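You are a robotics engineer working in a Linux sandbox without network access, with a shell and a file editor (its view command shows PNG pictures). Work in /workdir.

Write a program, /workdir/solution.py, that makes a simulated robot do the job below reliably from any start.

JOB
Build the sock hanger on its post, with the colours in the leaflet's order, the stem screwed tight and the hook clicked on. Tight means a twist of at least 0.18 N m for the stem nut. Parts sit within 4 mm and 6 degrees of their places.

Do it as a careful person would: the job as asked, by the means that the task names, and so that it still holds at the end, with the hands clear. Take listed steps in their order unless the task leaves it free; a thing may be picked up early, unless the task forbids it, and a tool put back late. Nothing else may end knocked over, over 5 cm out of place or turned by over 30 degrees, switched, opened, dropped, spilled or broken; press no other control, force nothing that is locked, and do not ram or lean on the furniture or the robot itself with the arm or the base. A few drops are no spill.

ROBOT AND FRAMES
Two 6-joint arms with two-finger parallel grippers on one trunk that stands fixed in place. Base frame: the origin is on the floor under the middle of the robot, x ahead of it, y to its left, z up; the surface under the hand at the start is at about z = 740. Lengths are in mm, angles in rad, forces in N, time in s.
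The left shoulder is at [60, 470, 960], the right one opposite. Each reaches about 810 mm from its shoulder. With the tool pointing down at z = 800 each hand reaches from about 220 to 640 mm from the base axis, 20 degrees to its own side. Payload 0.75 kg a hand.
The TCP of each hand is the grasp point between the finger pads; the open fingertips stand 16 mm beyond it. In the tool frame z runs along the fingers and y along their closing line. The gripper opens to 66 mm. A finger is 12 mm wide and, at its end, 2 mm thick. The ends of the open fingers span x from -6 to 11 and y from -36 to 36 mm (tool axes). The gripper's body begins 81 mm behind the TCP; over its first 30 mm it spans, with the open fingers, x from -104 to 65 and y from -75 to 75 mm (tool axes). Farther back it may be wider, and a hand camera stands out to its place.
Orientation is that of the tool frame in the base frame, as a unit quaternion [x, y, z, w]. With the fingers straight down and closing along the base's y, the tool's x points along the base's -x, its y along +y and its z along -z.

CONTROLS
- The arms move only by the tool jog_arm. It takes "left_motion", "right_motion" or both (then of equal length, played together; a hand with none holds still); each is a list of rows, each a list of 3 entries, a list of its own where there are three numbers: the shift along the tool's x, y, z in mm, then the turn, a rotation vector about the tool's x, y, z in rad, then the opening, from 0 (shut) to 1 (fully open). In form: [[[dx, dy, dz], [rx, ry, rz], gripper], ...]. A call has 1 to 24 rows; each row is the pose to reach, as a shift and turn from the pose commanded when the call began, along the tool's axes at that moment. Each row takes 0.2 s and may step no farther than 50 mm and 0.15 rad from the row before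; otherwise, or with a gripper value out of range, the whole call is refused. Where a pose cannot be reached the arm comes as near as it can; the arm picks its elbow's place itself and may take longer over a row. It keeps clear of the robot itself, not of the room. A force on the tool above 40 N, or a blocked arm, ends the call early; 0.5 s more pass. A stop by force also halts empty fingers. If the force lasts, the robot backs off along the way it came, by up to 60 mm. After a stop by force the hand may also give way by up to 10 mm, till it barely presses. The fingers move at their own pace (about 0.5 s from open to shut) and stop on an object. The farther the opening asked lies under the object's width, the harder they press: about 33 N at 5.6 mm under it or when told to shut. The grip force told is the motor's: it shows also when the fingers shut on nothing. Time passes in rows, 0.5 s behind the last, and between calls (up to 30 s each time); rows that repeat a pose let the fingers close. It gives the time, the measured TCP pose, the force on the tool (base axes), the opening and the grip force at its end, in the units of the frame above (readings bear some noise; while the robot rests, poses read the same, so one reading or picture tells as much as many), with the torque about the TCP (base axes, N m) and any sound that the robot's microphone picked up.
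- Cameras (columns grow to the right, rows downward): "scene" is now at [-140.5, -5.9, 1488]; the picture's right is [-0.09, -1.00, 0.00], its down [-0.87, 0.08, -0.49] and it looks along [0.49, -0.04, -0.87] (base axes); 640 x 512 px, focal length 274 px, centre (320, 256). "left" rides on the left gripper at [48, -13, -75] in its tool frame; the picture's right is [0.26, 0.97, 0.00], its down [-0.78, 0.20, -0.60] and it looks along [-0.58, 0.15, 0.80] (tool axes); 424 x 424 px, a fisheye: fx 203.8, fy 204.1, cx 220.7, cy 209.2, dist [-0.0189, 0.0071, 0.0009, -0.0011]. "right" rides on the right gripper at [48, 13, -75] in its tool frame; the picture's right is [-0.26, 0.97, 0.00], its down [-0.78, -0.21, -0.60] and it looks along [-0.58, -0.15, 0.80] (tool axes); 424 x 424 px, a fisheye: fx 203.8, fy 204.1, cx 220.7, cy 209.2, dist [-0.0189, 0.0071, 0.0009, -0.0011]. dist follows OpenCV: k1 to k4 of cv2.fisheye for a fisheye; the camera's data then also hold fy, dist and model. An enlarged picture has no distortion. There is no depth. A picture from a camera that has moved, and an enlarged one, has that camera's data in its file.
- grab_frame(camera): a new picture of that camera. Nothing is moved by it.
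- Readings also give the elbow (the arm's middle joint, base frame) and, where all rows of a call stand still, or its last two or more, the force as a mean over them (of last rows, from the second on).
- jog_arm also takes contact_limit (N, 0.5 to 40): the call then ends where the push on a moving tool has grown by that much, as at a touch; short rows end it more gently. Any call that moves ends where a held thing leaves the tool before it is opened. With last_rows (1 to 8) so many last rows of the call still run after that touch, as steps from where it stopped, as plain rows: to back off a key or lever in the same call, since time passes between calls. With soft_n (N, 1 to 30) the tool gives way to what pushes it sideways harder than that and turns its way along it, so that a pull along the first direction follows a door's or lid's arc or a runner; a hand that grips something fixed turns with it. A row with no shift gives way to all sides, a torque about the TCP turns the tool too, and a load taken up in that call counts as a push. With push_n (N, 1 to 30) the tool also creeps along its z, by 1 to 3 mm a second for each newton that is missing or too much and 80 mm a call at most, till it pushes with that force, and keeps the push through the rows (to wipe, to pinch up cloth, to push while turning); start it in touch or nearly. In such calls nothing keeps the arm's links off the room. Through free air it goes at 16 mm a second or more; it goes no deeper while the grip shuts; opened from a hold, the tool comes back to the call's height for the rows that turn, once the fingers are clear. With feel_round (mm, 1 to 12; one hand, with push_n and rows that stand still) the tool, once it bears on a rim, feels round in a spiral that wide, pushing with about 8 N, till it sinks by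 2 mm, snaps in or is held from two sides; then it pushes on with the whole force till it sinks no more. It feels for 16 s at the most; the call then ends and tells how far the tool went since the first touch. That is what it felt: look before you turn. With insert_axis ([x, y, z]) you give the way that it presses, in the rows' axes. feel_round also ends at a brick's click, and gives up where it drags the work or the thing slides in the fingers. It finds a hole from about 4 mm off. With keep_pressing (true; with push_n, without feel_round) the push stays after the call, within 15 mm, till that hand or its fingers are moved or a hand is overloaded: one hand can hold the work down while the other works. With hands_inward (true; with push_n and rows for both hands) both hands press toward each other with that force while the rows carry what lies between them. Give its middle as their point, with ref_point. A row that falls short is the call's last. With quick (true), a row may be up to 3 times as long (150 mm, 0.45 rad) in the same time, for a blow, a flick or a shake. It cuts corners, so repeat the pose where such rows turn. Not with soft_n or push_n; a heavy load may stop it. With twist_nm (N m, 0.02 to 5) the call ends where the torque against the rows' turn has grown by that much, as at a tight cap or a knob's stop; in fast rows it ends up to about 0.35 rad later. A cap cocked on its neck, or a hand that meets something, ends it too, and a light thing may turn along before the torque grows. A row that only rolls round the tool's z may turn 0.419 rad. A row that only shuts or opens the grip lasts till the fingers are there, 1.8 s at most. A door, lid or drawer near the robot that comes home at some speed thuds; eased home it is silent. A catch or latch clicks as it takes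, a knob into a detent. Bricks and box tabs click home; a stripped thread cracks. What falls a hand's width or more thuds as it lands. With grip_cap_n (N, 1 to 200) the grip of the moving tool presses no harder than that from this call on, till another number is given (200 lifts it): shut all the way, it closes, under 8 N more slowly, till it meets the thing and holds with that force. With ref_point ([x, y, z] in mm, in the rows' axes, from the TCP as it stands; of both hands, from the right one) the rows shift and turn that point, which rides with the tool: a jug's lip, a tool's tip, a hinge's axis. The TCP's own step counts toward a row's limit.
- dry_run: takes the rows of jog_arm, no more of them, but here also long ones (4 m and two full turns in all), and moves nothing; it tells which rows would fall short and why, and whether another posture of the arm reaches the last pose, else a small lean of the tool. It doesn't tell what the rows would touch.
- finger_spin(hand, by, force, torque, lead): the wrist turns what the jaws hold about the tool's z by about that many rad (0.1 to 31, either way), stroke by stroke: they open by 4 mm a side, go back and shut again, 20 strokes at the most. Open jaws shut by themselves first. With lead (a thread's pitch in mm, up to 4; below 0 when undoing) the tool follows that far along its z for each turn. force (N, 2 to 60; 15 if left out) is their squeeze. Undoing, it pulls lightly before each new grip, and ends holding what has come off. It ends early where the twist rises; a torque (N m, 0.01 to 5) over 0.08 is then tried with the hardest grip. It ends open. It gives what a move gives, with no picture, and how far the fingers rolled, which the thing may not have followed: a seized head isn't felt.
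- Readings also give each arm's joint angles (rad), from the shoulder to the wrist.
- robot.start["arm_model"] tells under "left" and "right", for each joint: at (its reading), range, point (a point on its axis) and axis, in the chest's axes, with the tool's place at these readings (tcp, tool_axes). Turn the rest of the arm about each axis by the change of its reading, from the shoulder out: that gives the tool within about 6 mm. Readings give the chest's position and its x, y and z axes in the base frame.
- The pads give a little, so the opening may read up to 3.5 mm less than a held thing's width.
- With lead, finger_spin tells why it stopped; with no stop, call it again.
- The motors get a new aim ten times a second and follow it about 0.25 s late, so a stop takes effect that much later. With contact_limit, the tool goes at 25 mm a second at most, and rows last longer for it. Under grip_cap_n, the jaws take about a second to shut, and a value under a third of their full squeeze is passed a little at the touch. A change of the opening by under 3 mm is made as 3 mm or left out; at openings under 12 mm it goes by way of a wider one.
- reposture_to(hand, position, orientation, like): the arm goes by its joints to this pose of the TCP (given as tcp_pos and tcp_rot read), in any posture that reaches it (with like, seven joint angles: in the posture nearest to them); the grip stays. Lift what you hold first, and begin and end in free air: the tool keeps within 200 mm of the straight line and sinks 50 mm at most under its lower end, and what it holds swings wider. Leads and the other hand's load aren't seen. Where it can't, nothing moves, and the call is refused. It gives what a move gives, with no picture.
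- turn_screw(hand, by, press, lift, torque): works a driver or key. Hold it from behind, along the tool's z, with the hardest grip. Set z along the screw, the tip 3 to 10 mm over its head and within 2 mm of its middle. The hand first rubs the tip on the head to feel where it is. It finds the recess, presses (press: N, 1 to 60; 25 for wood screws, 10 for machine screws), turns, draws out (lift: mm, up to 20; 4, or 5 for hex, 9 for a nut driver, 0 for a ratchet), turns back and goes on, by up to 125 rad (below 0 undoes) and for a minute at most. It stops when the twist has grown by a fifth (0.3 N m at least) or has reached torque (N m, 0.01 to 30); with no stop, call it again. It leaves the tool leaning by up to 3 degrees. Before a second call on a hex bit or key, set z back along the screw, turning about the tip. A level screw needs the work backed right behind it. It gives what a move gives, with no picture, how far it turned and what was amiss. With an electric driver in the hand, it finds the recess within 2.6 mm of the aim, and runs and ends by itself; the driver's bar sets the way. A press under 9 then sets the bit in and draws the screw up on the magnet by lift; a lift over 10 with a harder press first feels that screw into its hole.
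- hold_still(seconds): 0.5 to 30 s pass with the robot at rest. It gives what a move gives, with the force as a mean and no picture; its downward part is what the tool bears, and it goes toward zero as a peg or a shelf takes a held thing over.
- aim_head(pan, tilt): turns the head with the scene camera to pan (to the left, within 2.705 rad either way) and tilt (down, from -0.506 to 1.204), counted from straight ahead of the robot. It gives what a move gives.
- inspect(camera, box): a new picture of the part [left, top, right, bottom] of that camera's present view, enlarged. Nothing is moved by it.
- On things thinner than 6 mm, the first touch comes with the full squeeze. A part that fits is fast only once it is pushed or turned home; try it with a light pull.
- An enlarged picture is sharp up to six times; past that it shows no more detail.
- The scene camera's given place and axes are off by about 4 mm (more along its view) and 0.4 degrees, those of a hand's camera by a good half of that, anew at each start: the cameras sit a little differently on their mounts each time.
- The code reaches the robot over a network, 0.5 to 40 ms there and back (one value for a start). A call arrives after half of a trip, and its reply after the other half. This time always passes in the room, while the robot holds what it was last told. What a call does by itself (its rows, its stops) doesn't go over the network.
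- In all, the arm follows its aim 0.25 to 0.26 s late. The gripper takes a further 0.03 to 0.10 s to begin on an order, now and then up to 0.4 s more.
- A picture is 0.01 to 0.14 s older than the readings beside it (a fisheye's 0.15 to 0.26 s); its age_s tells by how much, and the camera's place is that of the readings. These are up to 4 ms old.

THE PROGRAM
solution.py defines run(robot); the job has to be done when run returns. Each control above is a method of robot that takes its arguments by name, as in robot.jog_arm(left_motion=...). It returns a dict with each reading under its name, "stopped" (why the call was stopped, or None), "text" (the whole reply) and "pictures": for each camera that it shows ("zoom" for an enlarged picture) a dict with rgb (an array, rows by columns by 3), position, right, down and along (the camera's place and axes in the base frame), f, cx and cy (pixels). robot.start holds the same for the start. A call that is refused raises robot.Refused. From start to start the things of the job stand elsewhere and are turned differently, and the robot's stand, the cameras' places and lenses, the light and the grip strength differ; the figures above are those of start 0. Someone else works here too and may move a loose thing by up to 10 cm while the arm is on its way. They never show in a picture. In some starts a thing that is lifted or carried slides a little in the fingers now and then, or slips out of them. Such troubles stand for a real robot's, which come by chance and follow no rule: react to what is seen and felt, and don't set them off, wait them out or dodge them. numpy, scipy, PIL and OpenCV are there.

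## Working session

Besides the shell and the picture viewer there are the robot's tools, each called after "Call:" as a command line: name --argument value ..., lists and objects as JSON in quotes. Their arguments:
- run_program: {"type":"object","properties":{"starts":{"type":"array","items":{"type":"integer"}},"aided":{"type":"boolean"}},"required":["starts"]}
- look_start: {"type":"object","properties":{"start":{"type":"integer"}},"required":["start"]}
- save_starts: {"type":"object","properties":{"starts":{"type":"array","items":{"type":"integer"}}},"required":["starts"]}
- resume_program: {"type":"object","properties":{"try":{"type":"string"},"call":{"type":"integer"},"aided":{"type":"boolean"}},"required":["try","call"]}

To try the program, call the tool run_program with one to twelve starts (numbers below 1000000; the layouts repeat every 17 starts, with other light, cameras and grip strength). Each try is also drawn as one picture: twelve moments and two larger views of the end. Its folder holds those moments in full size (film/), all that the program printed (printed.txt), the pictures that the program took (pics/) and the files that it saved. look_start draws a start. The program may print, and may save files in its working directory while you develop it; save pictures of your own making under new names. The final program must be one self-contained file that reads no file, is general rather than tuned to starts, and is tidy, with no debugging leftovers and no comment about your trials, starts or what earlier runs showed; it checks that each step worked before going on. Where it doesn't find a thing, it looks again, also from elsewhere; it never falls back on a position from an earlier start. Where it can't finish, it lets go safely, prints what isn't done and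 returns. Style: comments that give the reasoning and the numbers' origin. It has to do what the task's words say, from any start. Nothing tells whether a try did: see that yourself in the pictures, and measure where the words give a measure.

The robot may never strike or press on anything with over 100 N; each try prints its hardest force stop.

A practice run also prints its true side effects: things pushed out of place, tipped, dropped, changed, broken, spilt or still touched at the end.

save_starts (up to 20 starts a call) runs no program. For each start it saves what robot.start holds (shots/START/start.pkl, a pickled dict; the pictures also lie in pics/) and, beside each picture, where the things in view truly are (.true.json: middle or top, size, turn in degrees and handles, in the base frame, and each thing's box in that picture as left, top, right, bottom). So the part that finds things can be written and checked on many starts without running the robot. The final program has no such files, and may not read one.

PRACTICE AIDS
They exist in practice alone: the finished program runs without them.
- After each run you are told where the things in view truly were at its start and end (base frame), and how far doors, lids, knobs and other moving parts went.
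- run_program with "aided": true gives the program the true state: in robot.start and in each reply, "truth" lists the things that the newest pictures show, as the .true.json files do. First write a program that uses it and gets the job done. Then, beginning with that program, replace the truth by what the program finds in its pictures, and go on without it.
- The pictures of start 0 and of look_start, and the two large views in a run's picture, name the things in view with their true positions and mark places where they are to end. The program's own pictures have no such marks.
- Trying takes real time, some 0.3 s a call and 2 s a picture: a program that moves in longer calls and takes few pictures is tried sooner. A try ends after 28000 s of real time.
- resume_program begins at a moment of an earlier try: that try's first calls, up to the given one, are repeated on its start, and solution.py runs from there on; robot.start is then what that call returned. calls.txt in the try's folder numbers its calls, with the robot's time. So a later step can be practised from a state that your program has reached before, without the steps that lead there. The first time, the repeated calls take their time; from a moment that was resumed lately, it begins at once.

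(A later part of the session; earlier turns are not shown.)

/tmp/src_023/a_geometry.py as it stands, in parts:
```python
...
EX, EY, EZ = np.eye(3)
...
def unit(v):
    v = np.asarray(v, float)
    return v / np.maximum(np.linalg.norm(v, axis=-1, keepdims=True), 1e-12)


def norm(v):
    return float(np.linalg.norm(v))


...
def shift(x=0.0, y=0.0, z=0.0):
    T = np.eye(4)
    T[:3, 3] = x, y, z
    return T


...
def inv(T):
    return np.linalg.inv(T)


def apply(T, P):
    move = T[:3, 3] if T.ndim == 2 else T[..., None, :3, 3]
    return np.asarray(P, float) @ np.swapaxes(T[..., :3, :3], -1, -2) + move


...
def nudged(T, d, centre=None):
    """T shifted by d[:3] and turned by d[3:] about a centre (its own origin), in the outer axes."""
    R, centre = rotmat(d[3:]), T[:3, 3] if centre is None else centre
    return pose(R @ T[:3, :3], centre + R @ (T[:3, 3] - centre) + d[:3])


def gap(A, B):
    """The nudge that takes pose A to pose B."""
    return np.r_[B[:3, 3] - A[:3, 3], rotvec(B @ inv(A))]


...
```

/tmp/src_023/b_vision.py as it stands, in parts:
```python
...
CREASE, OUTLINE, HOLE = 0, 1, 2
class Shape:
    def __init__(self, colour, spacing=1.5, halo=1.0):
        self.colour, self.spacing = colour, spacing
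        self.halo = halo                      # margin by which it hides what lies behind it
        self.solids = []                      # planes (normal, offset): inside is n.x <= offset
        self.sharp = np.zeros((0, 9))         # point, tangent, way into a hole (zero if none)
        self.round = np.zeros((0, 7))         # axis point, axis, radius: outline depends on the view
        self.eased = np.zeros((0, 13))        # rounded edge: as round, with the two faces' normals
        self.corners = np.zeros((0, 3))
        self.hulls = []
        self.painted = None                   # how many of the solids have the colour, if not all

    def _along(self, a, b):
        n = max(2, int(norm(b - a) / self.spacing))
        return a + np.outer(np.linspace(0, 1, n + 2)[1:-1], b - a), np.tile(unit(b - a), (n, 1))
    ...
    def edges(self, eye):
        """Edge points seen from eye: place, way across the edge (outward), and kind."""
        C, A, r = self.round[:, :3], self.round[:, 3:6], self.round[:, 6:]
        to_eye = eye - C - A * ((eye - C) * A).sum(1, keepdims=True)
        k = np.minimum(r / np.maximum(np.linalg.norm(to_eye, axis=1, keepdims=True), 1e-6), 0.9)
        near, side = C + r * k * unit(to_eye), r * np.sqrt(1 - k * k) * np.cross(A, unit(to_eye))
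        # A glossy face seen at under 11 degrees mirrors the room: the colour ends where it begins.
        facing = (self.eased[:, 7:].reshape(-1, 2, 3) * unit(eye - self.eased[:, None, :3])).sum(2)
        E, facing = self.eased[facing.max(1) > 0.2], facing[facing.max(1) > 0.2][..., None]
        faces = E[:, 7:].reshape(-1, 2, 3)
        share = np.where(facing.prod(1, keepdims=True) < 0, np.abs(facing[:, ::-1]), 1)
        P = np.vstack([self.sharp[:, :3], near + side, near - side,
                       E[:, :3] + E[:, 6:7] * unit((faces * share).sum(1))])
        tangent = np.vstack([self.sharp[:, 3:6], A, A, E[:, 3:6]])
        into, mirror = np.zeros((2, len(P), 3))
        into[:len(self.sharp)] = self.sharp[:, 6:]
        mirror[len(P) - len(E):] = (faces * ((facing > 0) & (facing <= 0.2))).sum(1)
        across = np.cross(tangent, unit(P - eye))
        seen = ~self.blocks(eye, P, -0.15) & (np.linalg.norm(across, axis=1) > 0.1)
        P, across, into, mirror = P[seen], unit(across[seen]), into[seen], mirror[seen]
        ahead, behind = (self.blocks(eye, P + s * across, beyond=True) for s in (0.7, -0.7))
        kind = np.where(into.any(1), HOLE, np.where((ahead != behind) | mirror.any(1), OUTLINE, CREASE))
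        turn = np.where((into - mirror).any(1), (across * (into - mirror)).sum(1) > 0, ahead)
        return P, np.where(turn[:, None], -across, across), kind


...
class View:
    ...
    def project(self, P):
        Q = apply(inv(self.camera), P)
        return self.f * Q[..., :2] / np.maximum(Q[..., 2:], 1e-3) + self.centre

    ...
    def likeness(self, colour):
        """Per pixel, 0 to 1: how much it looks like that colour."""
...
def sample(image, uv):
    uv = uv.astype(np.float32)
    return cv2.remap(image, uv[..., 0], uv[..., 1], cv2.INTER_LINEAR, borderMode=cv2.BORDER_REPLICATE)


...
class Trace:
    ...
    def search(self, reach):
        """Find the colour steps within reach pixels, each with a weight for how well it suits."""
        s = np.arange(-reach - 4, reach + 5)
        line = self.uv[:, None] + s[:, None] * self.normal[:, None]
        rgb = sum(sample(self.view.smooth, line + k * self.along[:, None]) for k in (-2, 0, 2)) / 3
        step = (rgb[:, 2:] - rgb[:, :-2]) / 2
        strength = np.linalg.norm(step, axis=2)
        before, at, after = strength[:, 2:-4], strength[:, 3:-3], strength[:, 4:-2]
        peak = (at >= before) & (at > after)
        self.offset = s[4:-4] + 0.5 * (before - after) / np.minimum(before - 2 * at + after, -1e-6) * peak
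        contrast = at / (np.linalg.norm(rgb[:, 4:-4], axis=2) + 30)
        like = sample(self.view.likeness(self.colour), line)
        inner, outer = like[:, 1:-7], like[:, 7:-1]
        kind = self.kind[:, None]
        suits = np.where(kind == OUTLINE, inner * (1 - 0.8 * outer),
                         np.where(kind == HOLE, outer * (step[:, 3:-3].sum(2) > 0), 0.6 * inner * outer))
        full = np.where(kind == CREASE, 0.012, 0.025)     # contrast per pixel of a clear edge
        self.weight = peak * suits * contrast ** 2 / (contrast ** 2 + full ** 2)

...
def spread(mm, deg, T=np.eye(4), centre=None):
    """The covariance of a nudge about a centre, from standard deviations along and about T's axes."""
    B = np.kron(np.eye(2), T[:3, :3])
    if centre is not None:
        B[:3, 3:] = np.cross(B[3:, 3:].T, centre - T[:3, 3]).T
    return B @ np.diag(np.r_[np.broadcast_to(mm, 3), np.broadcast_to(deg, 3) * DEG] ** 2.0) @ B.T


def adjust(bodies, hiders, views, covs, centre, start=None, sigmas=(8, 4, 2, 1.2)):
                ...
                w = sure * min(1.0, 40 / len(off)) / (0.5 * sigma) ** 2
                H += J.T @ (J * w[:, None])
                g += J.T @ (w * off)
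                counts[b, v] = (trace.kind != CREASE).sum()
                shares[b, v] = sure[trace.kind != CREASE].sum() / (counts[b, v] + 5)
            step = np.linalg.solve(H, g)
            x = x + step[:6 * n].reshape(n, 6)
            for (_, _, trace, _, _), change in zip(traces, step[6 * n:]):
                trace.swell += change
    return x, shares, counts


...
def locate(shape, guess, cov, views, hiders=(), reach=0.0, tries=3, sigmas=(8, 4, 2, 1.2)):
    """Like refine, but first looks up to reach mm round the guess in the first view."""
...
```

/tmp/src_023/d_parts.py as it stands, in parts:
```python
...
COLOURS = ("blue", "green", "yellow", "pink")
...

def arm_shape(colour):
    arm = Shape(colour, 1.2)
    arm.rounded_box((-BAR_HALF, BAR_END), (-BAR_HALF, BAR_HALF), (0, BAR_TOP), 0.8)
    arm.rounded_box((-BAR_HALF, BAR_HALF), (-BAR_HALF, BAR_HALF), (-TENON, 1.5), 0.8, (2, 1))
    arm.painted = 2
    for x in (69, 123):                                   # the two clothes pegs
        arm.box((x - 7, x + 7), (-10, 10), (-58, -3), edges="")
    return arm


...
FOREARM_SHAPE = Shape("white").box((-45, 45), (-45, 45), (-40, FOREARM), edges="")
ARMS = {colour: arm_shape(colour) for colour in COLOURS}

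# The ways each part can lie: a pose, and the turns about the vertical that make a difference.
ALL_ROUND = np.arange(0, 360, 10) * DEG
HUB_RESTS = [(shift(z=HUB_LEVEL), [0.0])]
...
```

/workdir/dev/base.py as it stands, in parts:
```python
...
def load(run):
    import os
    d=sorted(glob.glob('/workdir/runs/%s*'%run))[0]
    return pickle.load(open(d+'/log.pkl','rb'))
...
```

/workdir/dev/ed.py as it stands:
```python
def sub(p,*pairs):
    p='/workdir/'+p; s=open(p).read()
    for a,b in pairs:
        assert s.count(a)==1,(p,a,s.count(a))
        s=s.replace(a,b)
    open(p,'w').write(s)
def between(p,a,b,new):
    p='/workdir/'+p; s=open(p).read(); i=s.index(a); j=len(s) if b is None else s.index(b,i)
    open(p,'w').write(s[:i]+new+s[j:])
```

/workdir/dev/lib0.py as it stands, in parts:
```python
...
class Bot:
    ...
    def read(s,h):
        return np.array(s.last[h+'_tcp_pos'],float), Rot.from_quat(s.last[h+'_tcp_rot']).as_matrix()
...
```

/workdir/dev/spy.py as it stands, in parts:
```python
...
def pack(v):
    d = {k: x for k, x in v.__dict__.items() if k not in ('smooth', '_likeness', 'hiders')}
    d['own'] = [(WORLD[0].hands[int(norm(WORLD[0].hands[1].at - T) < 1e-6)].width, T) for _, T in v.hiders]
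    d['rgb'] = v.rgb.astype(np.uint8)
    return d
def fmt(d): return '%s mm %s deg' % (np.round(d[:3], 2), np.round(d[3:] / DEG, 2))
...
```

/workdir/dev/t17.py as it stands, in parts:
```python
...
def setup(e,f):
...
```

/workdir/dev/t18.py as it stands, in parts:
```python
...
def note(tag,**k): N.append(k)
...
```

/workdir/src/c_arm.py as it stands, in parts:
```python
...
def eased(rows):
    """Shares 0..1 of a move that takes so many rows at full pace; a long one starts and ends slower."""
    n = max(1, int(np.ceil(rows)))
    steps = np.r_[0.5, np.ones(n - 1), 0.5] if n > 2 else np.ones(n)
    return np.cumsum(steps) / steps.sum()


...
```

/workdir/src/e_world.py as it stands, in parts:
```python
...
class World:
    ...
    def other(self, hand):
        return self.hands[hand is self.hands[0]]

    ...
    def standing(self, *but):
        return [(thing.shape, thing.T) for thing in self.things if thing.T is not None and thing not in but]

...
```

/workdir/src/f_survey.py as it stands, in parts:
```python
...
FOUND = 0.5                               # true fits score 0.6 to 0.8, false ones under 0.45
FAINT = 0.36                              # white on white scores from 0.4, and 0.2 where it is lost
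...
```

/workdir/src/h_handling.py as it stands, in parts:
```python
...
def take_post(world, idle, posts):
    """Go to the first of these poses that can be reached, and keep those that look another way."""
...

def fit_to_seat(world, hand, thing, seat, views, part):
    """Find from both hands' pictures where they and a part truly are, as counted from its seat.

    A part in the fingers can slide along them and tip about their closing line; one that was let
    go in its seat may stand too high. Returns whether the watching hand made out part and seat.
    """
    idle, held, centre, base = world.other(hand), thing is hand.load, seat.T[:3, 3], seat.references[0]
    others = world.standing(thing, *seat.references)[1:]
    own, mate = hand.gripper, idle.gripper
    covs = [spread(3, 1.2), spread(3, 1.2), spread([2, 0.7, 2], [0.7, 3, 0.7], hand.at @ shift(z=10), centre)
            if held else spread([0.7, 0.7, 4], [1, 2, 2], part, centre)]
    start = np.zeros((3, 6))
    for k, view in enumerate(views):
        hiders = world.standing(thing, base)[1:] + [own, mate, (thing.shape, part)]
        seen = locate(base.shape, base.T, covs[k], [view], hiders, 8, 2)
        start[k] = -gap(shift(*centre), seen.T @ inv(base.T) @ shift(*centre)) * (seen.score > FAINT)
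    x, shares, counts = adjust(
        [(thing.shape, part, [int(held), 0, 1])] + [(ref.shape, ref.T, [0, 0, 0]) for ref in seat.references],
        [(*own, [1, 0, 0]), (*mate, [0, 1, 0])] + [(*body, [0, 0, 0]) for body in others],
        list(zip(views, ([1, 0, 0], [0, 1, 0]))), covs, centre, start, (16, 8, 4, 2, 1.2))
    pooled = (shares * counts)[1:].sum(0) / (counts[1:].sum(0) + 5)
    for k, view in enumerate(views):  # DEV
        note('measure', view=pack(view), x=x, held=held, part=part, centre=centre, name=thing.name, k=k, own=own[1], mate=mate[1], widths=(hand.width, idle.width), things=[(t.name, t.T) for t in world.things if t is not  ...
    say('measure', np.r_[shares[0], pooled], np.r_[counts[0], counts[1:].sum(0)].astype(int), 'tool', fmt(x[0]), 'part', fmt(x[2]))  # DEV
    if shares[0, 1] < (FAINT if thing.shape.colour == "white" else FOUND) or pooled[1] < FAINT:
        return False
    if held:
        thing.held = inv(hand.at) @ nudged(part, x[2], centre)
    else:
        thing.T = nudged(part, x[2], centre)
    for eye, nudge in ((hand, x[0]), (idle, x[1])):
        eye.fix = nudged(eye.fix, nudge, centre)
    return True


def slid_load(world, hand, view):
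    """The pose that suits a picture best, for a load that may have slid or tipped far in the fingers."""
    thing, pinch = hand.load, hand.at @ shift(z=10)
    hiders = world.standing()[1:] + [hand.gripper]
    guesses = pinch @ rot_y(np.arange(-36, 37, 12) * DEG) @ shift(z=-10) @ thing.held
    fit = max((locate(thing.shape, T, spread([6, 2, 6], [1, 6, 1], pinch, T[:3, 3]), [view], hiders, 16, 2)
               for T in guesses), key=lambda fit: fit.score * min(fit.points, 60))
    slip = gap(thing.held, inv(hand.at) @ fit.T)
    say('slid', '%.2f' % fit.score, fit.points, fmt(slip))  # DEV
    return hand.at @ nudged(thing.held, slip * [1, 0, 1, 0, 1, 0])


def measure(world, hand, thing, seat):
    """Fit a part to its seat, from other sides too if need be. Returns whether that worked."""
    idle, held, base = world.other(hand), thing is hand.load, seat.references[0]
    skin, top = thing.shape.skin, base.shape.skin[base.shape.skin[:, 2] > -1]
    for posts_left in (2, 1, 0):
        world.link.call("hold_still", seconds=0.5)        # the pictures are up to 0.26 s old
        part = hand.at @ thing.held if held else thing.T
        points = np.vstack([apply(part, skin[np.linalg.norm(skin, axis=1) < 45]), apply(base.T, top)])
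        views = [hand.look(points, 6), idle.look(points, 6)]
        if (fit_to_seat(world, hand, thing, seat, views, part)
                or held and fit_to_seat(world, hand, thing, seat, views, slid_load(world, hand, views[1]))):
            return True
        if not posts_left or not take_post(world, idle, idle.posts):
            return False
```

```bash
cd /workdir; grep -B9 "seated yellow" runs/023_start105/say.txt | cut -c1-170; export OMP_NUM_THREADS=1 OPENBLAS_NUM_THREADS=1; python3 - <<'E'
exec(open('/workdir/dev/base.py').read())
E=[e for e in load('023_start105') if e['tag']=='measure']
print([(i,e['held']) for i,e in enumerate(E) if 'yellow' in e['name'] and i%2==0])
E
```

```text
 469   deep [ 1.26  2.03 20.76] mm [ 0.19 -0.49  0.91] deg
 470 measure [0.72 0.58 0.75 0.72] [ 69 116 181 151] tool [-0.86 -1.2   0.09] mm [ 0.05 -0.01 -1.39] deg part [ 0.1  -0.18  0.17] mm [0.28 0.46 0.78] deg
 473 way 1 [1.75 2.19 2.36 2.44 2.54 2.55]
 482 watch [270  15 200   0] 2.7
 488 measure [0.68 0.78 0.75 0.7 ] [ 75 165 173 205] tool [ 1.3  -0.28 -0.1 ] mm [ 0.17 -0.19 -0.16] deg part [ 0.12  0.38 -0.07] mm [ 0.16  0.48 -0.17] deg
 494 measure [0.67 0.79 0.74 0.73] [ 51 178 169 165] tool [0.42 0.09 0.19] mm [-0.01 -0.11 -0.11] deg part [ 0.13 -0.12 -0.25] mm [-0.18 -0.08 -0.04] deg
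 504   deep [ 0.83 -0.71 12.18] mm [ 0.47 -0.21 -0.27] deg
 505 measure [0.5  0.61 0.73 0.74] [ 25 165 185 134] tool [-0.6   0.5  -0.15] mm [-0.    0.04  0.73] deg part [-0.45 -0.15  0.45] mm [-0.02 -0.07  0.03] deg
 512 measure [0.73 0.4  0.75 0.7 ] [ 44 172 182 130] tool [-0.23  0.09 -0.02] mm [-0.05 -0.01  0.23] deg part [ 0.59  0.67 -9.11] mm [ 1.07 -1.38 -0.35] deg
 512   seated yellow peg arm True [ 0.32  0.49 -3.6 ] mm [ 1.07 -1.38 -0.36] deg
--
 548   deep [-1.55 -2.48 21.5 ] mm [-0.76  0.57  0.41] deg
 549 measure [0.7  0.57 0.78 0.62] [ 35 116 153 147] tool [-0.48 -0.54  0.89] mm [ 0.14  0.27 -0.25] deg part [ 0.32 -0.   -0.5 ] mm [ 0.   -0.13 -0.17] deg
 552 way 12 [0.93 1.14 1.34 1.39 1.6  1.73 1.79]
 555 watch [270  15 240   0] 2.0
 558 measure [0.72 0.77 0.78 0.66] [ 53 184 131 175] tool [ 0.89 -1.36  0.73] mm [-0.48 -0.14  0.29] deg part [ 0.1   0.49 -0.51] mm [-0.15 -0.09  0.2 ] deg
 562 measure [0.71 0.76 0.78 0.65] [ 35 162 120 148] tool [ 0.    0.11 -0.11] mm [-0.03 -0.09 -0.1 ] deg part [ 0.15 -0.55  0.51] mm [ 0.12 -0.36 -0.32] deg
 573   deep [0.35 1.66 9.33] mm [-0.15  0.01  0.15] deg
 574 measure [0.69 0.54 0.77 0.6 ] [ 33 119 149 149] tool [ 0.64  1.14 -0.85] mm [-0.01  0.09 -0.52] deg part [ 0.74  0.69 -0.04] mm [ 1.13 -1.35 -0.1 ] deg
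 581 measure [0.79 0.59 0.79 0.59] [ 94 104 175 147] tool [-0.15 -0.53  0.01] mm [-0.06  0.24 -0.01] deg part [-0.11  0.04 -3.49] mm [ 0.57 -1.27 -0.01] deg
 581   seated yellow peg arm True [ 0.15 -0.02 -3.49] mm [-0.58  1.27 -0.01] deg
[(38, True), (40, True), (42, True), (44, True), (46, True), (48, True), (50, False), (52, True), (54, True), (56, True), (58, True), (60, True), (62, True), (64, False)]
```

```bash
cd /workdir; export OMP_NUM_THREADS=1 OPENBLAS_NUM_THREADS=1; python3 dev/showm.py 023_start105 50,51,64,65 0.85 2
```

```text
186
```

View /workdir/pics/m.png

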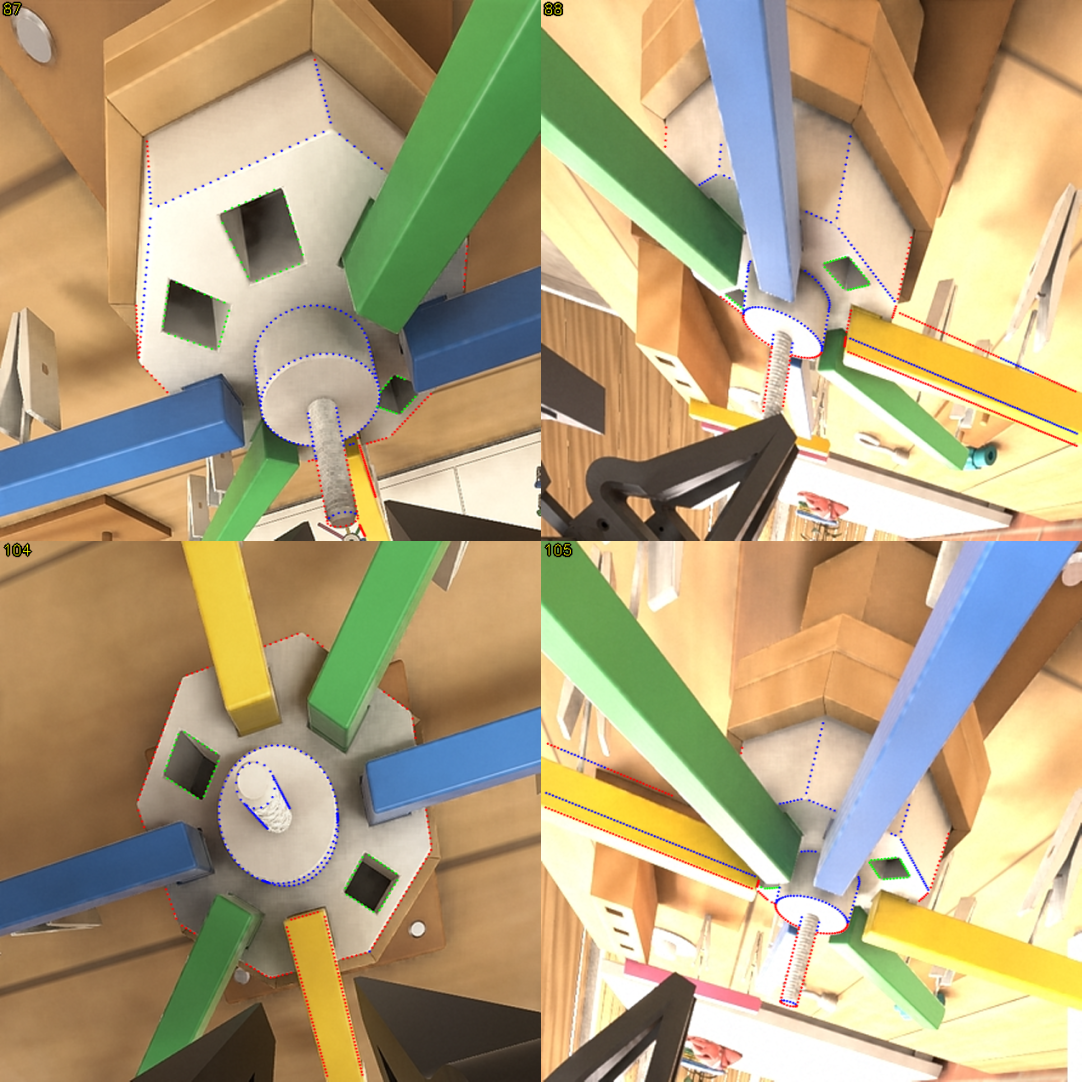

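```bash
cd /workdir; cat > /tmp/p2.py <<'E'
exec(open('/workdir/dev/ed.py').read())
sub('src/b_vision.py',
("""        kind = self.kind[:, None]
        suits = np.where(kind == OUTLINE, inner * (1 - 0.8 * outer),
                         np.where(kind == HOLE, outer * (step[:, 3:-3].sum(2) > 0), 0.6 * inner * outer))
""","""        # An overexposed face has lost its colour, so beside a crease it may be the thing's own.
        maybe = np.maximum(like, np.clip((np.median(rgb, 2) - 228) / 20, 0, 1))
        both = np.maximum(inner * maybe[:, 7:-1], outer * maybe[:, 1:-7])
        kind = self.kind[:, None]
        suits = np.where(kind == OUTLINE, inner * (1 - 0.8 * outer),
                         np.where(kind == HOLE, outer * (step[:, 3:-3].sum(2) > 0), 0.6 * both))
"""))
E
cat > dev/t19.py <<'E'
# refit all logged measurements; save the results for comparison
exec(open('/workdir/dev/t17.py').read().split("if __name__")[0])
def say(*a): SAID.append(a)
out=[]
for run in sys.argv[2:]:
  E=[e for e in load(run) if e['tag']=='measure']
  for i in range(0,len(E),2):
    if E[i]['name']=='disc' and not E[i]['held'] and i>104 and '105' in run: continue
    SAID=[]; W,h,thing,seat,views=setup(E[i],E[i+1])
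    for a in W.arms:
        if a.T is not None and a is not thing and abs(a.T[2,3]-W.hub.T[2,3]+3.5)<1: a.T=shift(z=4)@a.T
    r=fit_to_seat(W,h,thing,seat,views,E[i]['part'])
    x=NOTE['x']; c=seat.T[:3,3]; P=nudged(E[i]['part'],x[0]*E[i]['held']+x[2],c) if (NOTE:=NOTE) else 0
    out.append((run,i,thing.name,E[i]['held'],SAID[-1][1],P,c))
pickle.dump(out,open(sys.argv[1],'wb'))
E
sed -i 's/^out=\[\]/out=[]; NOTE={}\ndef note(tag,**k): NOTE.update(k)/; s/ if (NOTE:=NOTE) else 0//' dev/t19.py
export OMP_NUM_THREADS=1 OPENBLAS_NUM_THREADS=1; (python3 dev/t19.py /tmp/old.pkl 023_start104 023_start105 023_start109 023_start111 &  sleep 8; python3 /tmp/p2.py; python3 dev/t19.py /tmp/new.pkl 023_start104 023_start105 023_start109 023_start111; wait)
cat > dev/t20.py <<'E'
exec(open('/workdir/dev/base.py').read())
A,B=(pickle.load(open(f,'rb')) for f in sys.argv[1:3])
for a,b in zip(A,B):
    d=gap(a[5],b[5]); za,zb=a[5][2,3]-a[6][2],b[5][2,3]-b[6][2]
    if norm(d[:3])>0.7 or (not a[3] and 'arm' in a[2] and abs(zb-0.45)>0.8): print(a[0][-3:],a[1],a[2],a[3],a[4],b[4],'z %.1f -> %.1f'%(za,zb),d[:3].round(1))
print(np.mean([a[4] for a in A],0),np.mean([a[4] for a in B],0))
E
python3 dev/t20.py /tmp/old.pkl /tmp/new.pkl
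```

```text
104 66 yellow peg arm False [0.77 0.53 0.54 0.69] [0.77 0.53 0.54 0.69] z -3.0 -> -3.0 [-0. -0. -0.]
105 50 yellow peg arm False [0.73 0.4  0.73 0.67] [0.75 0.5  0.73 0.67] z -3.6 -> 0.7 [-0.4 -0.3  4.3]
105 62 yellow peg arm True [0.69 0.54 0.75 0.58] [0.7  0.4  0.75 0.6 ] z 8.4 -> 8.8 [-0.5 -0.3  0.4]
105 64 yellow peg arm False [0.79 0.6  0.76 0.57] [0.79 0.79 0.76 0.57] z -3.5 -> 0.5 [ 0.  -0.2  4. ]
105 86 disc True [0.72 0.13 0.65 0.74] [0.72 0.11 0.65 0.74] z 36.1 -> 35.6 [-0.  -1.9 -0.5]
109 40 yellow peg arm False [0.77 0.54 0.75 0.66] [0.77 0.54 0.75 0.66] z -3.9 -> -3.9 [-0.1  0.1  0.1]
111 76 yellow peg arm False [0.78 0.75 0.72 0.7 ] [0.78 0.75 0.72 0.7 ] z -1.7 -> -1.7 [ 0. -0.  0.]
[0.68 0.71 0.67 0.67] [0.68 0.71 0.67 0.67]
```

```bash
cd /workdir; export OMP_NUM_THREADS=1 OPENBLAS_NUM_THREADS=1; python3 dev/showm.py 023_start104 67 0.8 1; cp pics/m.png /tmp/a.png; python3 dev/showm.py 023_start109 41 0.8 1; cp pics/m.png /tmp/b.png; python3 dev/showm.py 023_start111 77 0.8 1;  python3 -c "
import cv2,numpy as np
cv2.imwrite('/workdir/pics/m.png',np.hstack([cv2.imread(f) for f in ('/tmp/a.png','/tmp/b.png','/workdir/pics/m.png')]))"
```

```text
118
58
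136
```

View /workdir/pics/m.png

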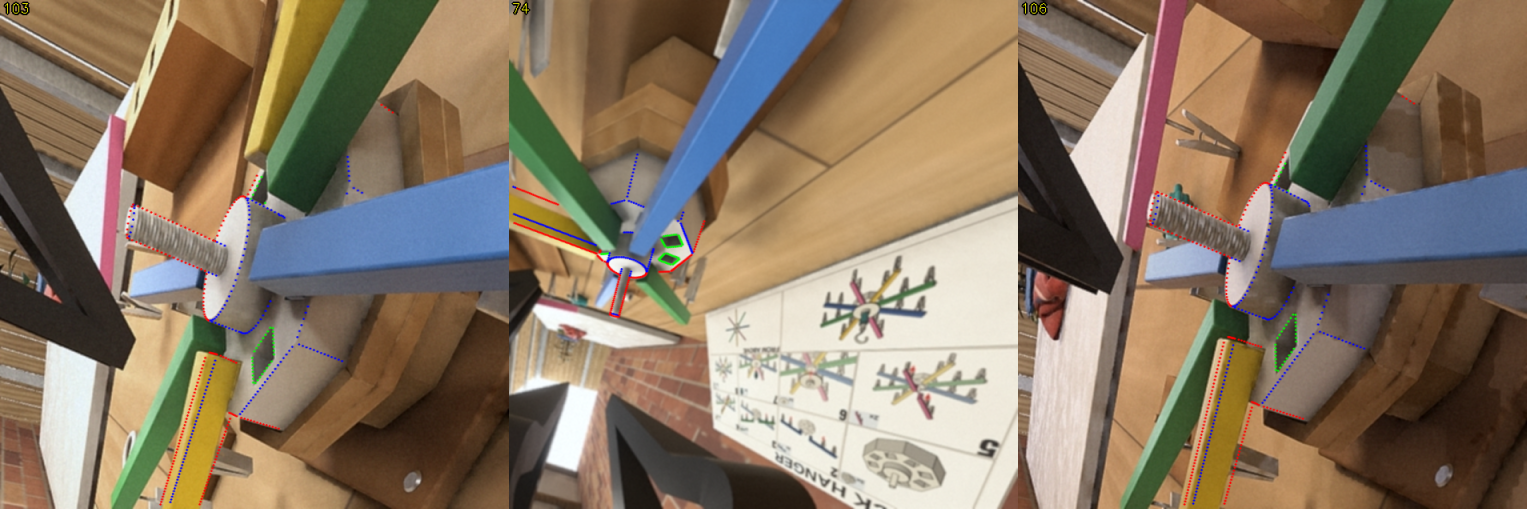

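```bash
cd /workdir; cat > /tmp/p3.py <<'E'
exec(open('/workdir/dev/ed.py').read())
sub('src/b_vision.py',
("""        # An overexposed face has lost its colour, so beside a crease it may be the thing's own.
        maybe = np.maximum(like, np.clip((np.median(rgb, 2) - 228) / 20, 0, 1))
        both = np.maximum(inner * maybe[:, 7:-1], outer * maybe[:, 1:-7])
""","""        # Sheen or overexposure can take the colour from the brighter face beside a crease.
        both = np.where(step[:, 3:-3].sum(2) > 0, inner * np.maximum(outer, 0.7), outer * np.maximum(inner, 0.7))
"""))
E
python3 /tmp/p3.py; export OMP_NUM_THREADS=1 OPENBLAS_NUM_THREADS=1; (python3 dev/t19.py /tmp/n1.pkl 023_start104 023_start105 & python3 dev/t19.py /tmp/n2.pkl 023_start109 023_start111; wait); python3 -c "
import pickle
pickle.dump(pickle.load(open('/tmp/n1.pkl','rb'))+pickle.load(open('/tmp/n2.pkl','rb')),open('/tmp/new.pkl','wb'))"; python3 dev/t20.py /tmp/old.pkl /tmp/new.pkl
```

```text
104 32 green peg arm True [0.67 0.43 0.78 0.73] [0.68 0.55 0.78 0.73] z 10.7 -> 10.1 [ 0.3 -0.4 -0.6]
104 36 green peg arm True [0.59 0.75 0.79 0.77] [0.57 0.75 0.79 0.77] z 34.4 -> 34.2 [ 0.4  0.6 -0.3]
104 50 yellow peg arm True [0.78 0.54 0.74 0.69] [0.78 0.56 0.75 0.69] z 4.9 -> 4.8 [ 2.8  0.  -0.1]
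104 66 yellow peg arm False [0.77 0.53 0.54 0.69] [0.77 0.64 0.55 0.69] z -3.0 -> 0.5 [-0.5 -0.4  3.5]
104 68 pink peg arm True [0.74 0.75 0.16 0.66] [0.74 0.75 0.17 0.66] z 35.6 -> 35.9 [-0.2  0.7  0.3]
104 72 pink peg arm True [0.74 0.77 0.21 0.67] [0.74 0.76 0.24 0.66] z 23.7 -> 23.8 [-0.4  0.8  0.1]
104 76 pink peg arm True [0.69 0.7  0.27 0.63] [0.7  0.69 0.25 0.63] z 4.9 -> 3.8 [ 4.8  2.  -1. ]
105 50 yellow peg arm False [0.73 0.4  0.73 0.67] [0.75 0.5  0.73 0.67] z -3.6 -> 0.7 [-0.4 -0.4  4.3]
105 62 yellow peg arm True [0.69 0.54 0.75 0.58] [0.7  0.4  0.75 0.6 ] z 8.4 -> 8.9 [-0.5 -0.3  0.4]
105 64 yellow peg arm False [0.79 0.6  0.76 0.57] [0.78 0.33 0.76 0.57] z -3.5 -> -3.0 [-0.5  0.4  0.4]
105 86 disc True [0.72 0.13 0.65 0.74] [0.72 0.18 0.65 0.74] z 36.1 -> 35.0 [-1.2 -2.8 -1.1]
105 170 hook True [0.46 0.56 0.59 0.69] [0.46 0.55 0.58 0.68] z 29.8 -> 29.0 [ 0.3  0.1 -0.8]
105 180 hook True [0.45 0.45 0.53 0.67] [0.45 0.45 0.52 0.67] z 16.2 -> 15.5 [ 0.3  0.1 -0.7]
109 40 yellow peg arm False [0.77 0.54 0.75 0.66] [0.77 0.52 0.75 0.67] z -3.9 -> -3.6 [-0.5  0.7  0.3]
111 52 yellow peg arm True [0.64 0.75 0.38 0.69] [0.65 0.76 0.43 0.69] z 36.9 -> 36.6 [-0.3 -1.8 -0.3]
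111 74 yellow peg arm True [0.71 0.73 0.43 0.71] [0.69 0.42 0.43 0.7 ] z 7.1 -> 8.6 [ 0.9 -0.3  1.6]
111 76 yellow peg arm False [0.78 0.75 0.72 0.7 ] [0.78 0.74 0.73 0.7 ] z -1.7 -> -1.7 [-0.1  0.2 -0. ]
[0.68 0.71 0.67 0.67] [0.68 0.7  0.67 0.67]
```

```bash
cd /workdir; cat > /tmp/p4.py <<'E'
exec(open('/workdir/dev/ed.py').read())
sub('src/b_vision.py',
("                trace.swell += change\n","                trace.swell = np.clip(trace.swell + change, -2.5 * trace.swell_size, 2.5 * trace.swell_size)\n"))
between('src/h_handling.py','def fit_to_seat(','def slid_load','''def fit_to_seat(world, hand, thing, seat, views, part):
    """Find from both hands' pictures where they and a part truly are, as counted from its seat.

    A part in the fingers can slide along them and tip about their closing line; one that was let
    go in its seat may stand too high. Returns how well the watching hand made out the part (0 if
    it did not find the seat), the part's pose as the hands count it so far, and both hands' nudges.
    """
    idle, held, centre, base = world.other(hand), thing is hand.load, seat.T[:3, 3], seat.references[0]
    own, mate = hand.gripper, idle.gripper
    covs = [spread(3, 1.2), spread(3, 1.2), spread([2, 0.7, 2], [0.7, 3, 0.7], hand.at @ shift(z=10), centre)
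            if held else spread([0.7, 0.7, 4], [1, 2, 2], part, centre)]
    start = np.zeros((3, 6))
    for k, view in enumerate(views):
        hiders = world.standing(thing, base)[1:] + [own, mate, (thing.shape, part)]
        seen = locate(base.shape, base.T, covs[k], [view], hiders, 8, 2)
        start[k] = -gap(shift(*centre), seen.T @ inv(base.T) @ shift(*centre)) * (seen.score > FAINT)
    fit = functools.partial(
        adjust, [(thing.shape, part, [int(held), 0, 1])] + [(ref.shape, ref.T, [0, 0, 0]) for ref in seat.references],
        [(*own, [1, 0, 0]), (*mate, [0, 1, 0])]
        + [(*body, [0, 0, 0]) for body in world.standing(thing, *seat.references)[1:]],
        list(zip(views, ([1, 0, 0], [0, 1, 0]))), covs, centre)
    fits = [fit(start, (16, 8, 4, 2, 1.2))]
    if thing in world.arms:       # with its top face lost in sheen, a bar seems 3.5 mm lower than it is
        fits.append(fit(fits[0][0] + np.outer([0, 0, 3.5], np.r_[EZ, 0, 0, 0]), (3, 2, 1.2)))
    x, shares, counts = max(fits, key=lambda result: result[1][0].sum())
    pooled = (shares * counts)[1:].sum(0) / (counts[1:].sum(0) + 5)
    for k, view in enumerate(views):  # DEV
        note('measure', view=pack(view), x=x, held=held, part=part, centre=centre, name=thing.name, k=k, own=own[1], mate=mate[1], widths=(hand.width, idle.width), things=[(t.name, t.T) for t in world.things if t is not thing], refs=[r.name for r in seat.references])  # DEV
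    say('measure', np.r_[shares[0], pooled], np.r_[counts[0], counts[1:].sum(0)].astype(int), 'tool', fmt(x[0]), 'part', fmt(x[2]))  # DEV
    return shares[0, 1] * (pooled[1] > FAINT), nudged(part, x[2], centre), x[:2]


''')
between('src/h_handling.py',"        if (fit_to_seat(world, hand, thing, seat, views, part)\n",None,'''        fits = [fit_to_seat(world, hand, thing, seat, views, part)]
        if held and fits[0][0] < FOUND + 0.05:
            fits.append(fit_to_seat(world, hand, thing, seat, views, slid_load(world, hand, views[1])))
        score, part, nudges = max(fits, key=lambda fit: fit[0])
        if score > (FAINT if thing.shape.colour == "white" else FOUND):
            break
        if not posts_left or not take_post(world, idle, idle.posts):
            return False
    if held:
        thing.held = inv(hand.at) @ part
    else:
        thing.T = part
    for eye, nudge in zip((hand, idle), nudges):
        eye.fix = nudged(eye.fix, nudge, seat.T[:3, 3])
    return True
''')
E
python3 /tmp/p4.py; cat > /tmp/cmp.sh <<'E'
export OMP_NUM_THREADS=1 OPENBLAS_NUM_THREADS=1; cd /workdir; (python3 dev/t19.py /tmp/n1.pkl 023_start104 023_start105 & python3 dev/t19.py /tmp/n2.pkl 023_start109 023_start111; wait); python3 -c "
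import pickle
pickle.dump(pickle.load(open('/tmp/n1.pkl','rb'))+pickle.load(open('/tmp/n2.pkl','rb')),open('/tmp/new.pkl','wb'))"; python3 dev/t20.py /tmp/old.pkl /tmp/new.pkl
E
bash /tmp/cmp.sh
```

```text
104 28 green peg arm True [0.7  0.77 0.79 0.74] [0.72 0.77 0.79 0.74] z 36.1 -> 36.3 [0.2 0.9 0.2]
104 32 green peg arm True [0.67 0.43 0.78 0.73] [0.68 0.54 0.78 0.73] z 10.7 -> 10.1 [ 0.3 -0.4 -0.6]
104 36 green peg arm True [0.59 0.75 0.79 0.77] [0.57 0.75 0.79 0.77] z 34.4 -> 34.2 [ 0.4  0.6 -0.3]
104 50 yellow peg arm True [0.78 0.54 0.74 0.69] [0.78 0.56 0.75 0.69] z 4.9 -> 4.8 [ 2.9  0.  -0.1]
104 66 yellow peg arm False [0.77 0.53 0.54 0.69] [0.77 0.64 0.55 0.69] z -3.0 -> 0.5 [-0.5 -0.4  3.5]
104 68 pink peg arm True [0.74 0.75 0.16 0.66] [0.74 0.75 0.17 0.66] z 35.6 -> 35.9 [-0.2  0.7  0.3]
104 72 pink peg arm True [0.74 0.77 0.21 0.67] [0.74 0.76 0.24 0.66] z 23.7 -> 23.8 [-0.4  0.8  0.1]
104 76 pink peg arm True [0.69 0.7  0.27 0.63] [0.7  0.69 0.25 0.63] z 4.9 -> 3.8 [ 4.8  2.  -1. ]
104 84 pink peg arm True [0.75 0.75 0.68 0.57] [0.75 0.76 0.69 0.57] z 8.4 -> 8.6 [-1.5 -1.3  0.2]
105 50 yellow peg arm False [0.73 0.4  0.73 0.67] [0.75 0.5  0.73 0.67] z -3.6 -> 0.7 [-0.4 -0.4  4.3]
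105 62 yellow peg arm True [0.69 0.54 0.75 0.58] [0.7  0.4  0.75 0.6 ] z 8.4 -> 8.9 [-0.6 -0.3  0.4]
105 64 yellow peg arm False [0.79 0.6  0.76 0.57] [0.78 0.3  0.76 0.57] z -3.5 -> -3.0 [-0.6  0.3  0.5]
105 86 disc True [0.72 0.13 0.65 0.74] [0.72 0.18 0.65 0.74] z 36.1 -> 35.0 [-1.2 -2.8 -1.1]
105 170 hook True [0.46 0.56 0.59 0.69] [0.46 0.55 0.58 0.68] z 29.8 -> 29.0 [ 0.3  0.1 -0.8]
105 180 hook True [0.45 0.45 0.53 0.67] [0.45 0.45 0.52 0.67] z 16.2 -> 15.5 [ 0.3  0.1 -0.7]
109 40 yellow peg arm False [0.77 0.54 0.75 0.66] [0.77 0.49 0.75 0.67] z -3.9 -> -3.8 [-0.5  0.5  0.1]
111 52 yellow peg arm True [0.64 0.75 0.38 0.69] [0.65 0.76 0.52 0.69] z 36.9 -> 36.7 [-0.3 -2.  -0.2]
111 74 yellow peg arm True [0.71 0.73 0.43 0.71] [0.7  0.46 0.42 0.72] z 7.1 -> 8.8 [ 1.  -0.6  1.7]
111 76 yellow peg arm False [0.78 0.75 0.72 0.7 ] [0.78 0.37 0.73 0.7 ] z -1.7 -> 0.4 [ 0.5 -0.4  2.1]
[0.68 0.71 0.67 0.67] [0.68 0.7  0.67 0.67]
```

```bash
cd /workdir; cat > dev/t21.py <<'E'
exec(open('/workdir/dev/t17.py').read().split("if __name__")[0])
_adj=adjust
def adjust(b,*a,**k):
    r=_adj(b,*a,**k)
    if len(b)>1: print('     cand',fmt(r[0][2]),r[1][0],r[2][0])
    return r
def say(*a): pass
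for run,i in eval(sys.argv[1]):
    E=[e for e in load('023_start%d'%run) if e['tag']=='measure']
    W,h,thing,seat,views=setup(E[i],E[i+1]); print(run,i,'z0 %.1f'%(E[i]['part'][2,3]-seat.T[2,3]),'elev',np.degrees(np.arcsin(unit(views[1].camera[:3,3]-seat.T[:3,3]-14*EZ)[2])))
    fit_to_seat(W,h,thing,seat,views,E[i]['part'])
    v=views[1]; T=shift(z=0.45-(E[i]['part'][2,3]-seat.T[2,3]))@E[i]['part']
    P=apply(T,[[35,y,z] for y,z in [(-6,-3),(-6,3),(-6,11),(-3,14),(0,14),(3,14),(6,11),(6,3),(6,-3),(14,14),(-14,14)]]); uv=v.project(P)[None]
    print(sample(v.rgb,uv)[0].round().astype(int).tolist(), sample(v.likeness('yellow'),uv)[0])
E
export OMP_NUM_THREADS=1 OPENBLAS_NUM_THREADS=1; python3 dev/t21.py '[(105,64),(109,40),(111,76),(104,66)]'
```

```text
105 64 z0 0.0 elev 20.16962002410839
     cand [-0.74  0.39 -2.98] mm [1.92 1.67 0.24] deg [0.78 0.3 ] [ 87. 108.]
     cand [-0.11 -0.28  0.49] mm [ 0.34 -1.31  0.09] deg [0.78 0.25] [ 92. 115.]
[[118, 82, 50], [255, 205, 51], [254, 208, 53], [254, 255, 254], [255, 255, 255], [255, 255, 244], [255, 255, 255], [254, 205, 52], [255, 199, 50], [130, 81, 47], [254, 211, 53]] [0. 1. 1. 0. 0. 0. 0. 1. 1. 0. 1.]
109 40 z0 -0.0 elev 20.692744025083126
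     cand [ 0.85  0.86 -3.84] mm [1.48 3.37 0.63] deg [0.77 0.49] [92. 89.]
     cand [ 0.72  1.04 -3.21] mm [2.54 2.72 0.54] deg [0.77 0.46] [92. 90.]
[[203, 165, 118], [164, 135, 30], [159, 131, 34], [234, 214, 156], [221, 197, 143], [181, 146, 98], [236, 216, 158], [164, 135, 31], [159, 130, 28], [172, 129, 85], [162, 133, 34]] [0. 1. 1. 0. 0. 0. 0. 1. 1. 0. 1.]
111 76 z0 6.3 elev 19.697777276304446
     cand [-0.15  0.1  -5.91] mm [ 0.5   1.73 -0.24] deg [0.78 0.37] [92. 97.]
     cand [-0.1   0.02 -5.98] mm [ 0.48  1.78 -0.3 ] deg [0.78 0.35] [105.  97.]
[[155, 119, 30], [153, 119, 29], [203, 169, 124], [171, 125, 81], [211, 174, 127], [205, 171, 126], [150, 113, 25], [154, 117, 28], [120, 96, 74], [152, 115, 28], [156, 107, 67]] [1.   1.   0.   0.   0.   0.   1.   1.   0.01 1.   0.  ]
104 66 z0 0.0 elev 19.85360848014741
     cand [ 0.33 -0.22  0.46] mm [ 0.44  1.49 -0.04] deg [0.77 0.64] [99. 96.]
     cand [ 0.41 -0.25  0.46] mm [ 0.51  1.57 -0.1 ] deg [0.77 0.63] [98. 96.]
[[203, 164, 44], [202, 162, 42], [222, 191, 101], [208, 171, 103], [222, 189, 101], [220, 189, 97], [202, 163, 42], [200, 162, 41], [83, 53, 30], [200, 161, 38], [213, 175, 127]] [1.   1.   0.92 0.24 0.87 0.94 1.   1.   0.   1.   0.  ]
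```

```bash
cd /workdir; cat > /tmp/p5.py <<'E'
exec(open('/workdir/dev/ed.py').read())
sub('src/b_vision.py',
("""        # Sheen or overexposure can take the colour from the brighter face beside a crease.
        both = np.where(step[:, 3:-3].sum(2) > 0, inner * np.maximum(outer, 0.7), outer * np.maximum(inner, 0.7))
""",""),("0.6 * both))","0.6 * inner * outer))"),
("""        self.painted = None                   # how many of the solids have the colour, if not all
""","""        self.painted = None                   # how many of the solids have the colour, if not all
        # A glossy face seen at a glance (under this sine) mirrors the room: the colour ends where it begins.
        self.glance = self.top_glance = 0.2
"""),
("""        # A glossy face seen at under 11 degrees mirrors the room: the colour ends where it begins.
        facing = (self.eased[:, 7:].reshape(-1, 2, 3) * unit(eye - self.eased[:, None, :3])).sum(2)
        E, facing = self.eased[facing.max(1) > 0.2], facing[facing.max(1) > 0.2][..., None]
        faces = E[:, 7:].reshape(-1, 2, 3)
""","""        faces = self.eased[:, 7:].reshape(-1, 2, 3)
        facing = (faces * unit(eye - self.eased[:, None, :3])).sum(2, keepdims=True)
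        coloured = facing > np.where(faces[..., 2:] > 0, self.top_glance, self.glance)
        E, faces, facing, coloured = (rows[coloured.any((1, 2))] for rows in (self.eased, faces, facing, coloured))
"""),
("(faces * ((facing > 0) & (facing <= 0.2))).sum(1)","(faces * ((facing > 0) & ~coloured)).sum(1)"))
sub('src/d_parts.py',
("""def arm_shape(colour):
    arm = Shape(colour, 1.2)
""","""def arm_shape(colour, top_glance=0.2):
    arm = Shape(colour, 1.2)
    arm.top_glance = top_glance
"""),
("ARMS = {colour: arm_shape(colour) for colour in COLOURS}\n","""ARMS = {colour: arm_shape(colour) for colour in COLOURS}
# Against the light, a bar's top face loses its colour even when seen from 30 degrees above.
GLARING_ARMS = {colour: arm_shape(colour, 0.5) for colour in COLOURS}
"""))
between('src/h_handling.py',"    fit = functools.partial(\n","    pooled =",'''    references = [(ref.shape, ref.T, [0, 0, 0]) for ref in seat.references]
    hiders = [(*own, [1, 0, 0]), (*mate, [0, 1, 0])]
    hiders += [(*body, [0, 0, 0]) for body in world.standing(thing, *seat.references)[1:]]
    shapes = [thing.shape] + ([GLARING_ARMS[thing.shape.colour]] if thing in world.arms else [])
    x, shares, counts = max((adjust([(shape, part, [int(held), 0, 1])] + references, hiders,
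                                    list(zip(views, ([1, 0, 0], [0, 1, 0]))), covs, centre, start, (16, 8, 4, 2, 1.2))
                             for shape in shapes), key=lambda fit: fit[1][0].sum())
''')
E
python3 /tmp/p5.py; bash /tmp/cmp.sh
```

```text
104 32 green peg arm True [0.67 0.43 0.78 0.73] [0.67 0.72 0.79 0.74] z 10.7 -> 10.1 [-0.6  1.  -0.6]
104 64 yellow peg arm True [0.75 0.58 0.47 0.69] [0.74 0.7  0.47 0.7 ] z 8.6 -> 9.8 [-0.  -0.2  1.1]
104 66 yellow peg arm False [0.77 0.53 0.54 0.69] [0.77 0.68 0.54 0.69] z -3.0 -> 0.4 [-0.5 -0.5  3.5]
105 10 blue peg arm True [0.55 0.79 0.58 0.65] [0.71 0.64 0.57 0.65] z 9.0 -> 12.2 [-1.3  0.3  3.1]
105 50 yellow peg arm False [0.73 0.4  0.73 0.67] [0.64 0.71 0.74 0.67] z -3.6 -> 0.8 [-0.2 -0.1  4.4]
105 62 yellow peg arm True [0.69 0.54 0.75 0.58] [0.7  0.78 0.75 0.6 ] z 8.4 -> 8.9 [-0.5 -0.3  0.5]
105 64 yellow peg arm False [0.79 0.6  0.76 0.57] [0.79 0.79 0.76 0.57] z -3.5 -> 0.5 [-0.  -0.4  4. ]
109 40 yellow peg arm False [0.77 0.54 0.75 0.66] [0.77 0.78 0.75 0.68] z -3.9 -> 0.1 [-1.7 -0.3  4. ]
111 58 yellow peg arm True [0.69 0.57 0.43 0.7 ] [0.67 0.75 0.41 0.71] z 25.8 -> 26.6 [0.1 1.3 0.7]
111 74 yellow peg arm True [0.71 0.73 0.43 0.71] [0.71 0.77 0.42 0.72] z 7.1 -> 8.8 [ 1.  -0.5  1.7]
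111 76 yellow peg arm False [0.78 0.75 0.72 0.7 ] [0.78 0.77 0.73 0.7 ] z -1.7 -> 0.3 [ 0.6 -0.5  2. ]
[0.68 0.71 0.67 0.67] [0.69 0.72 0.67 0.67]
```

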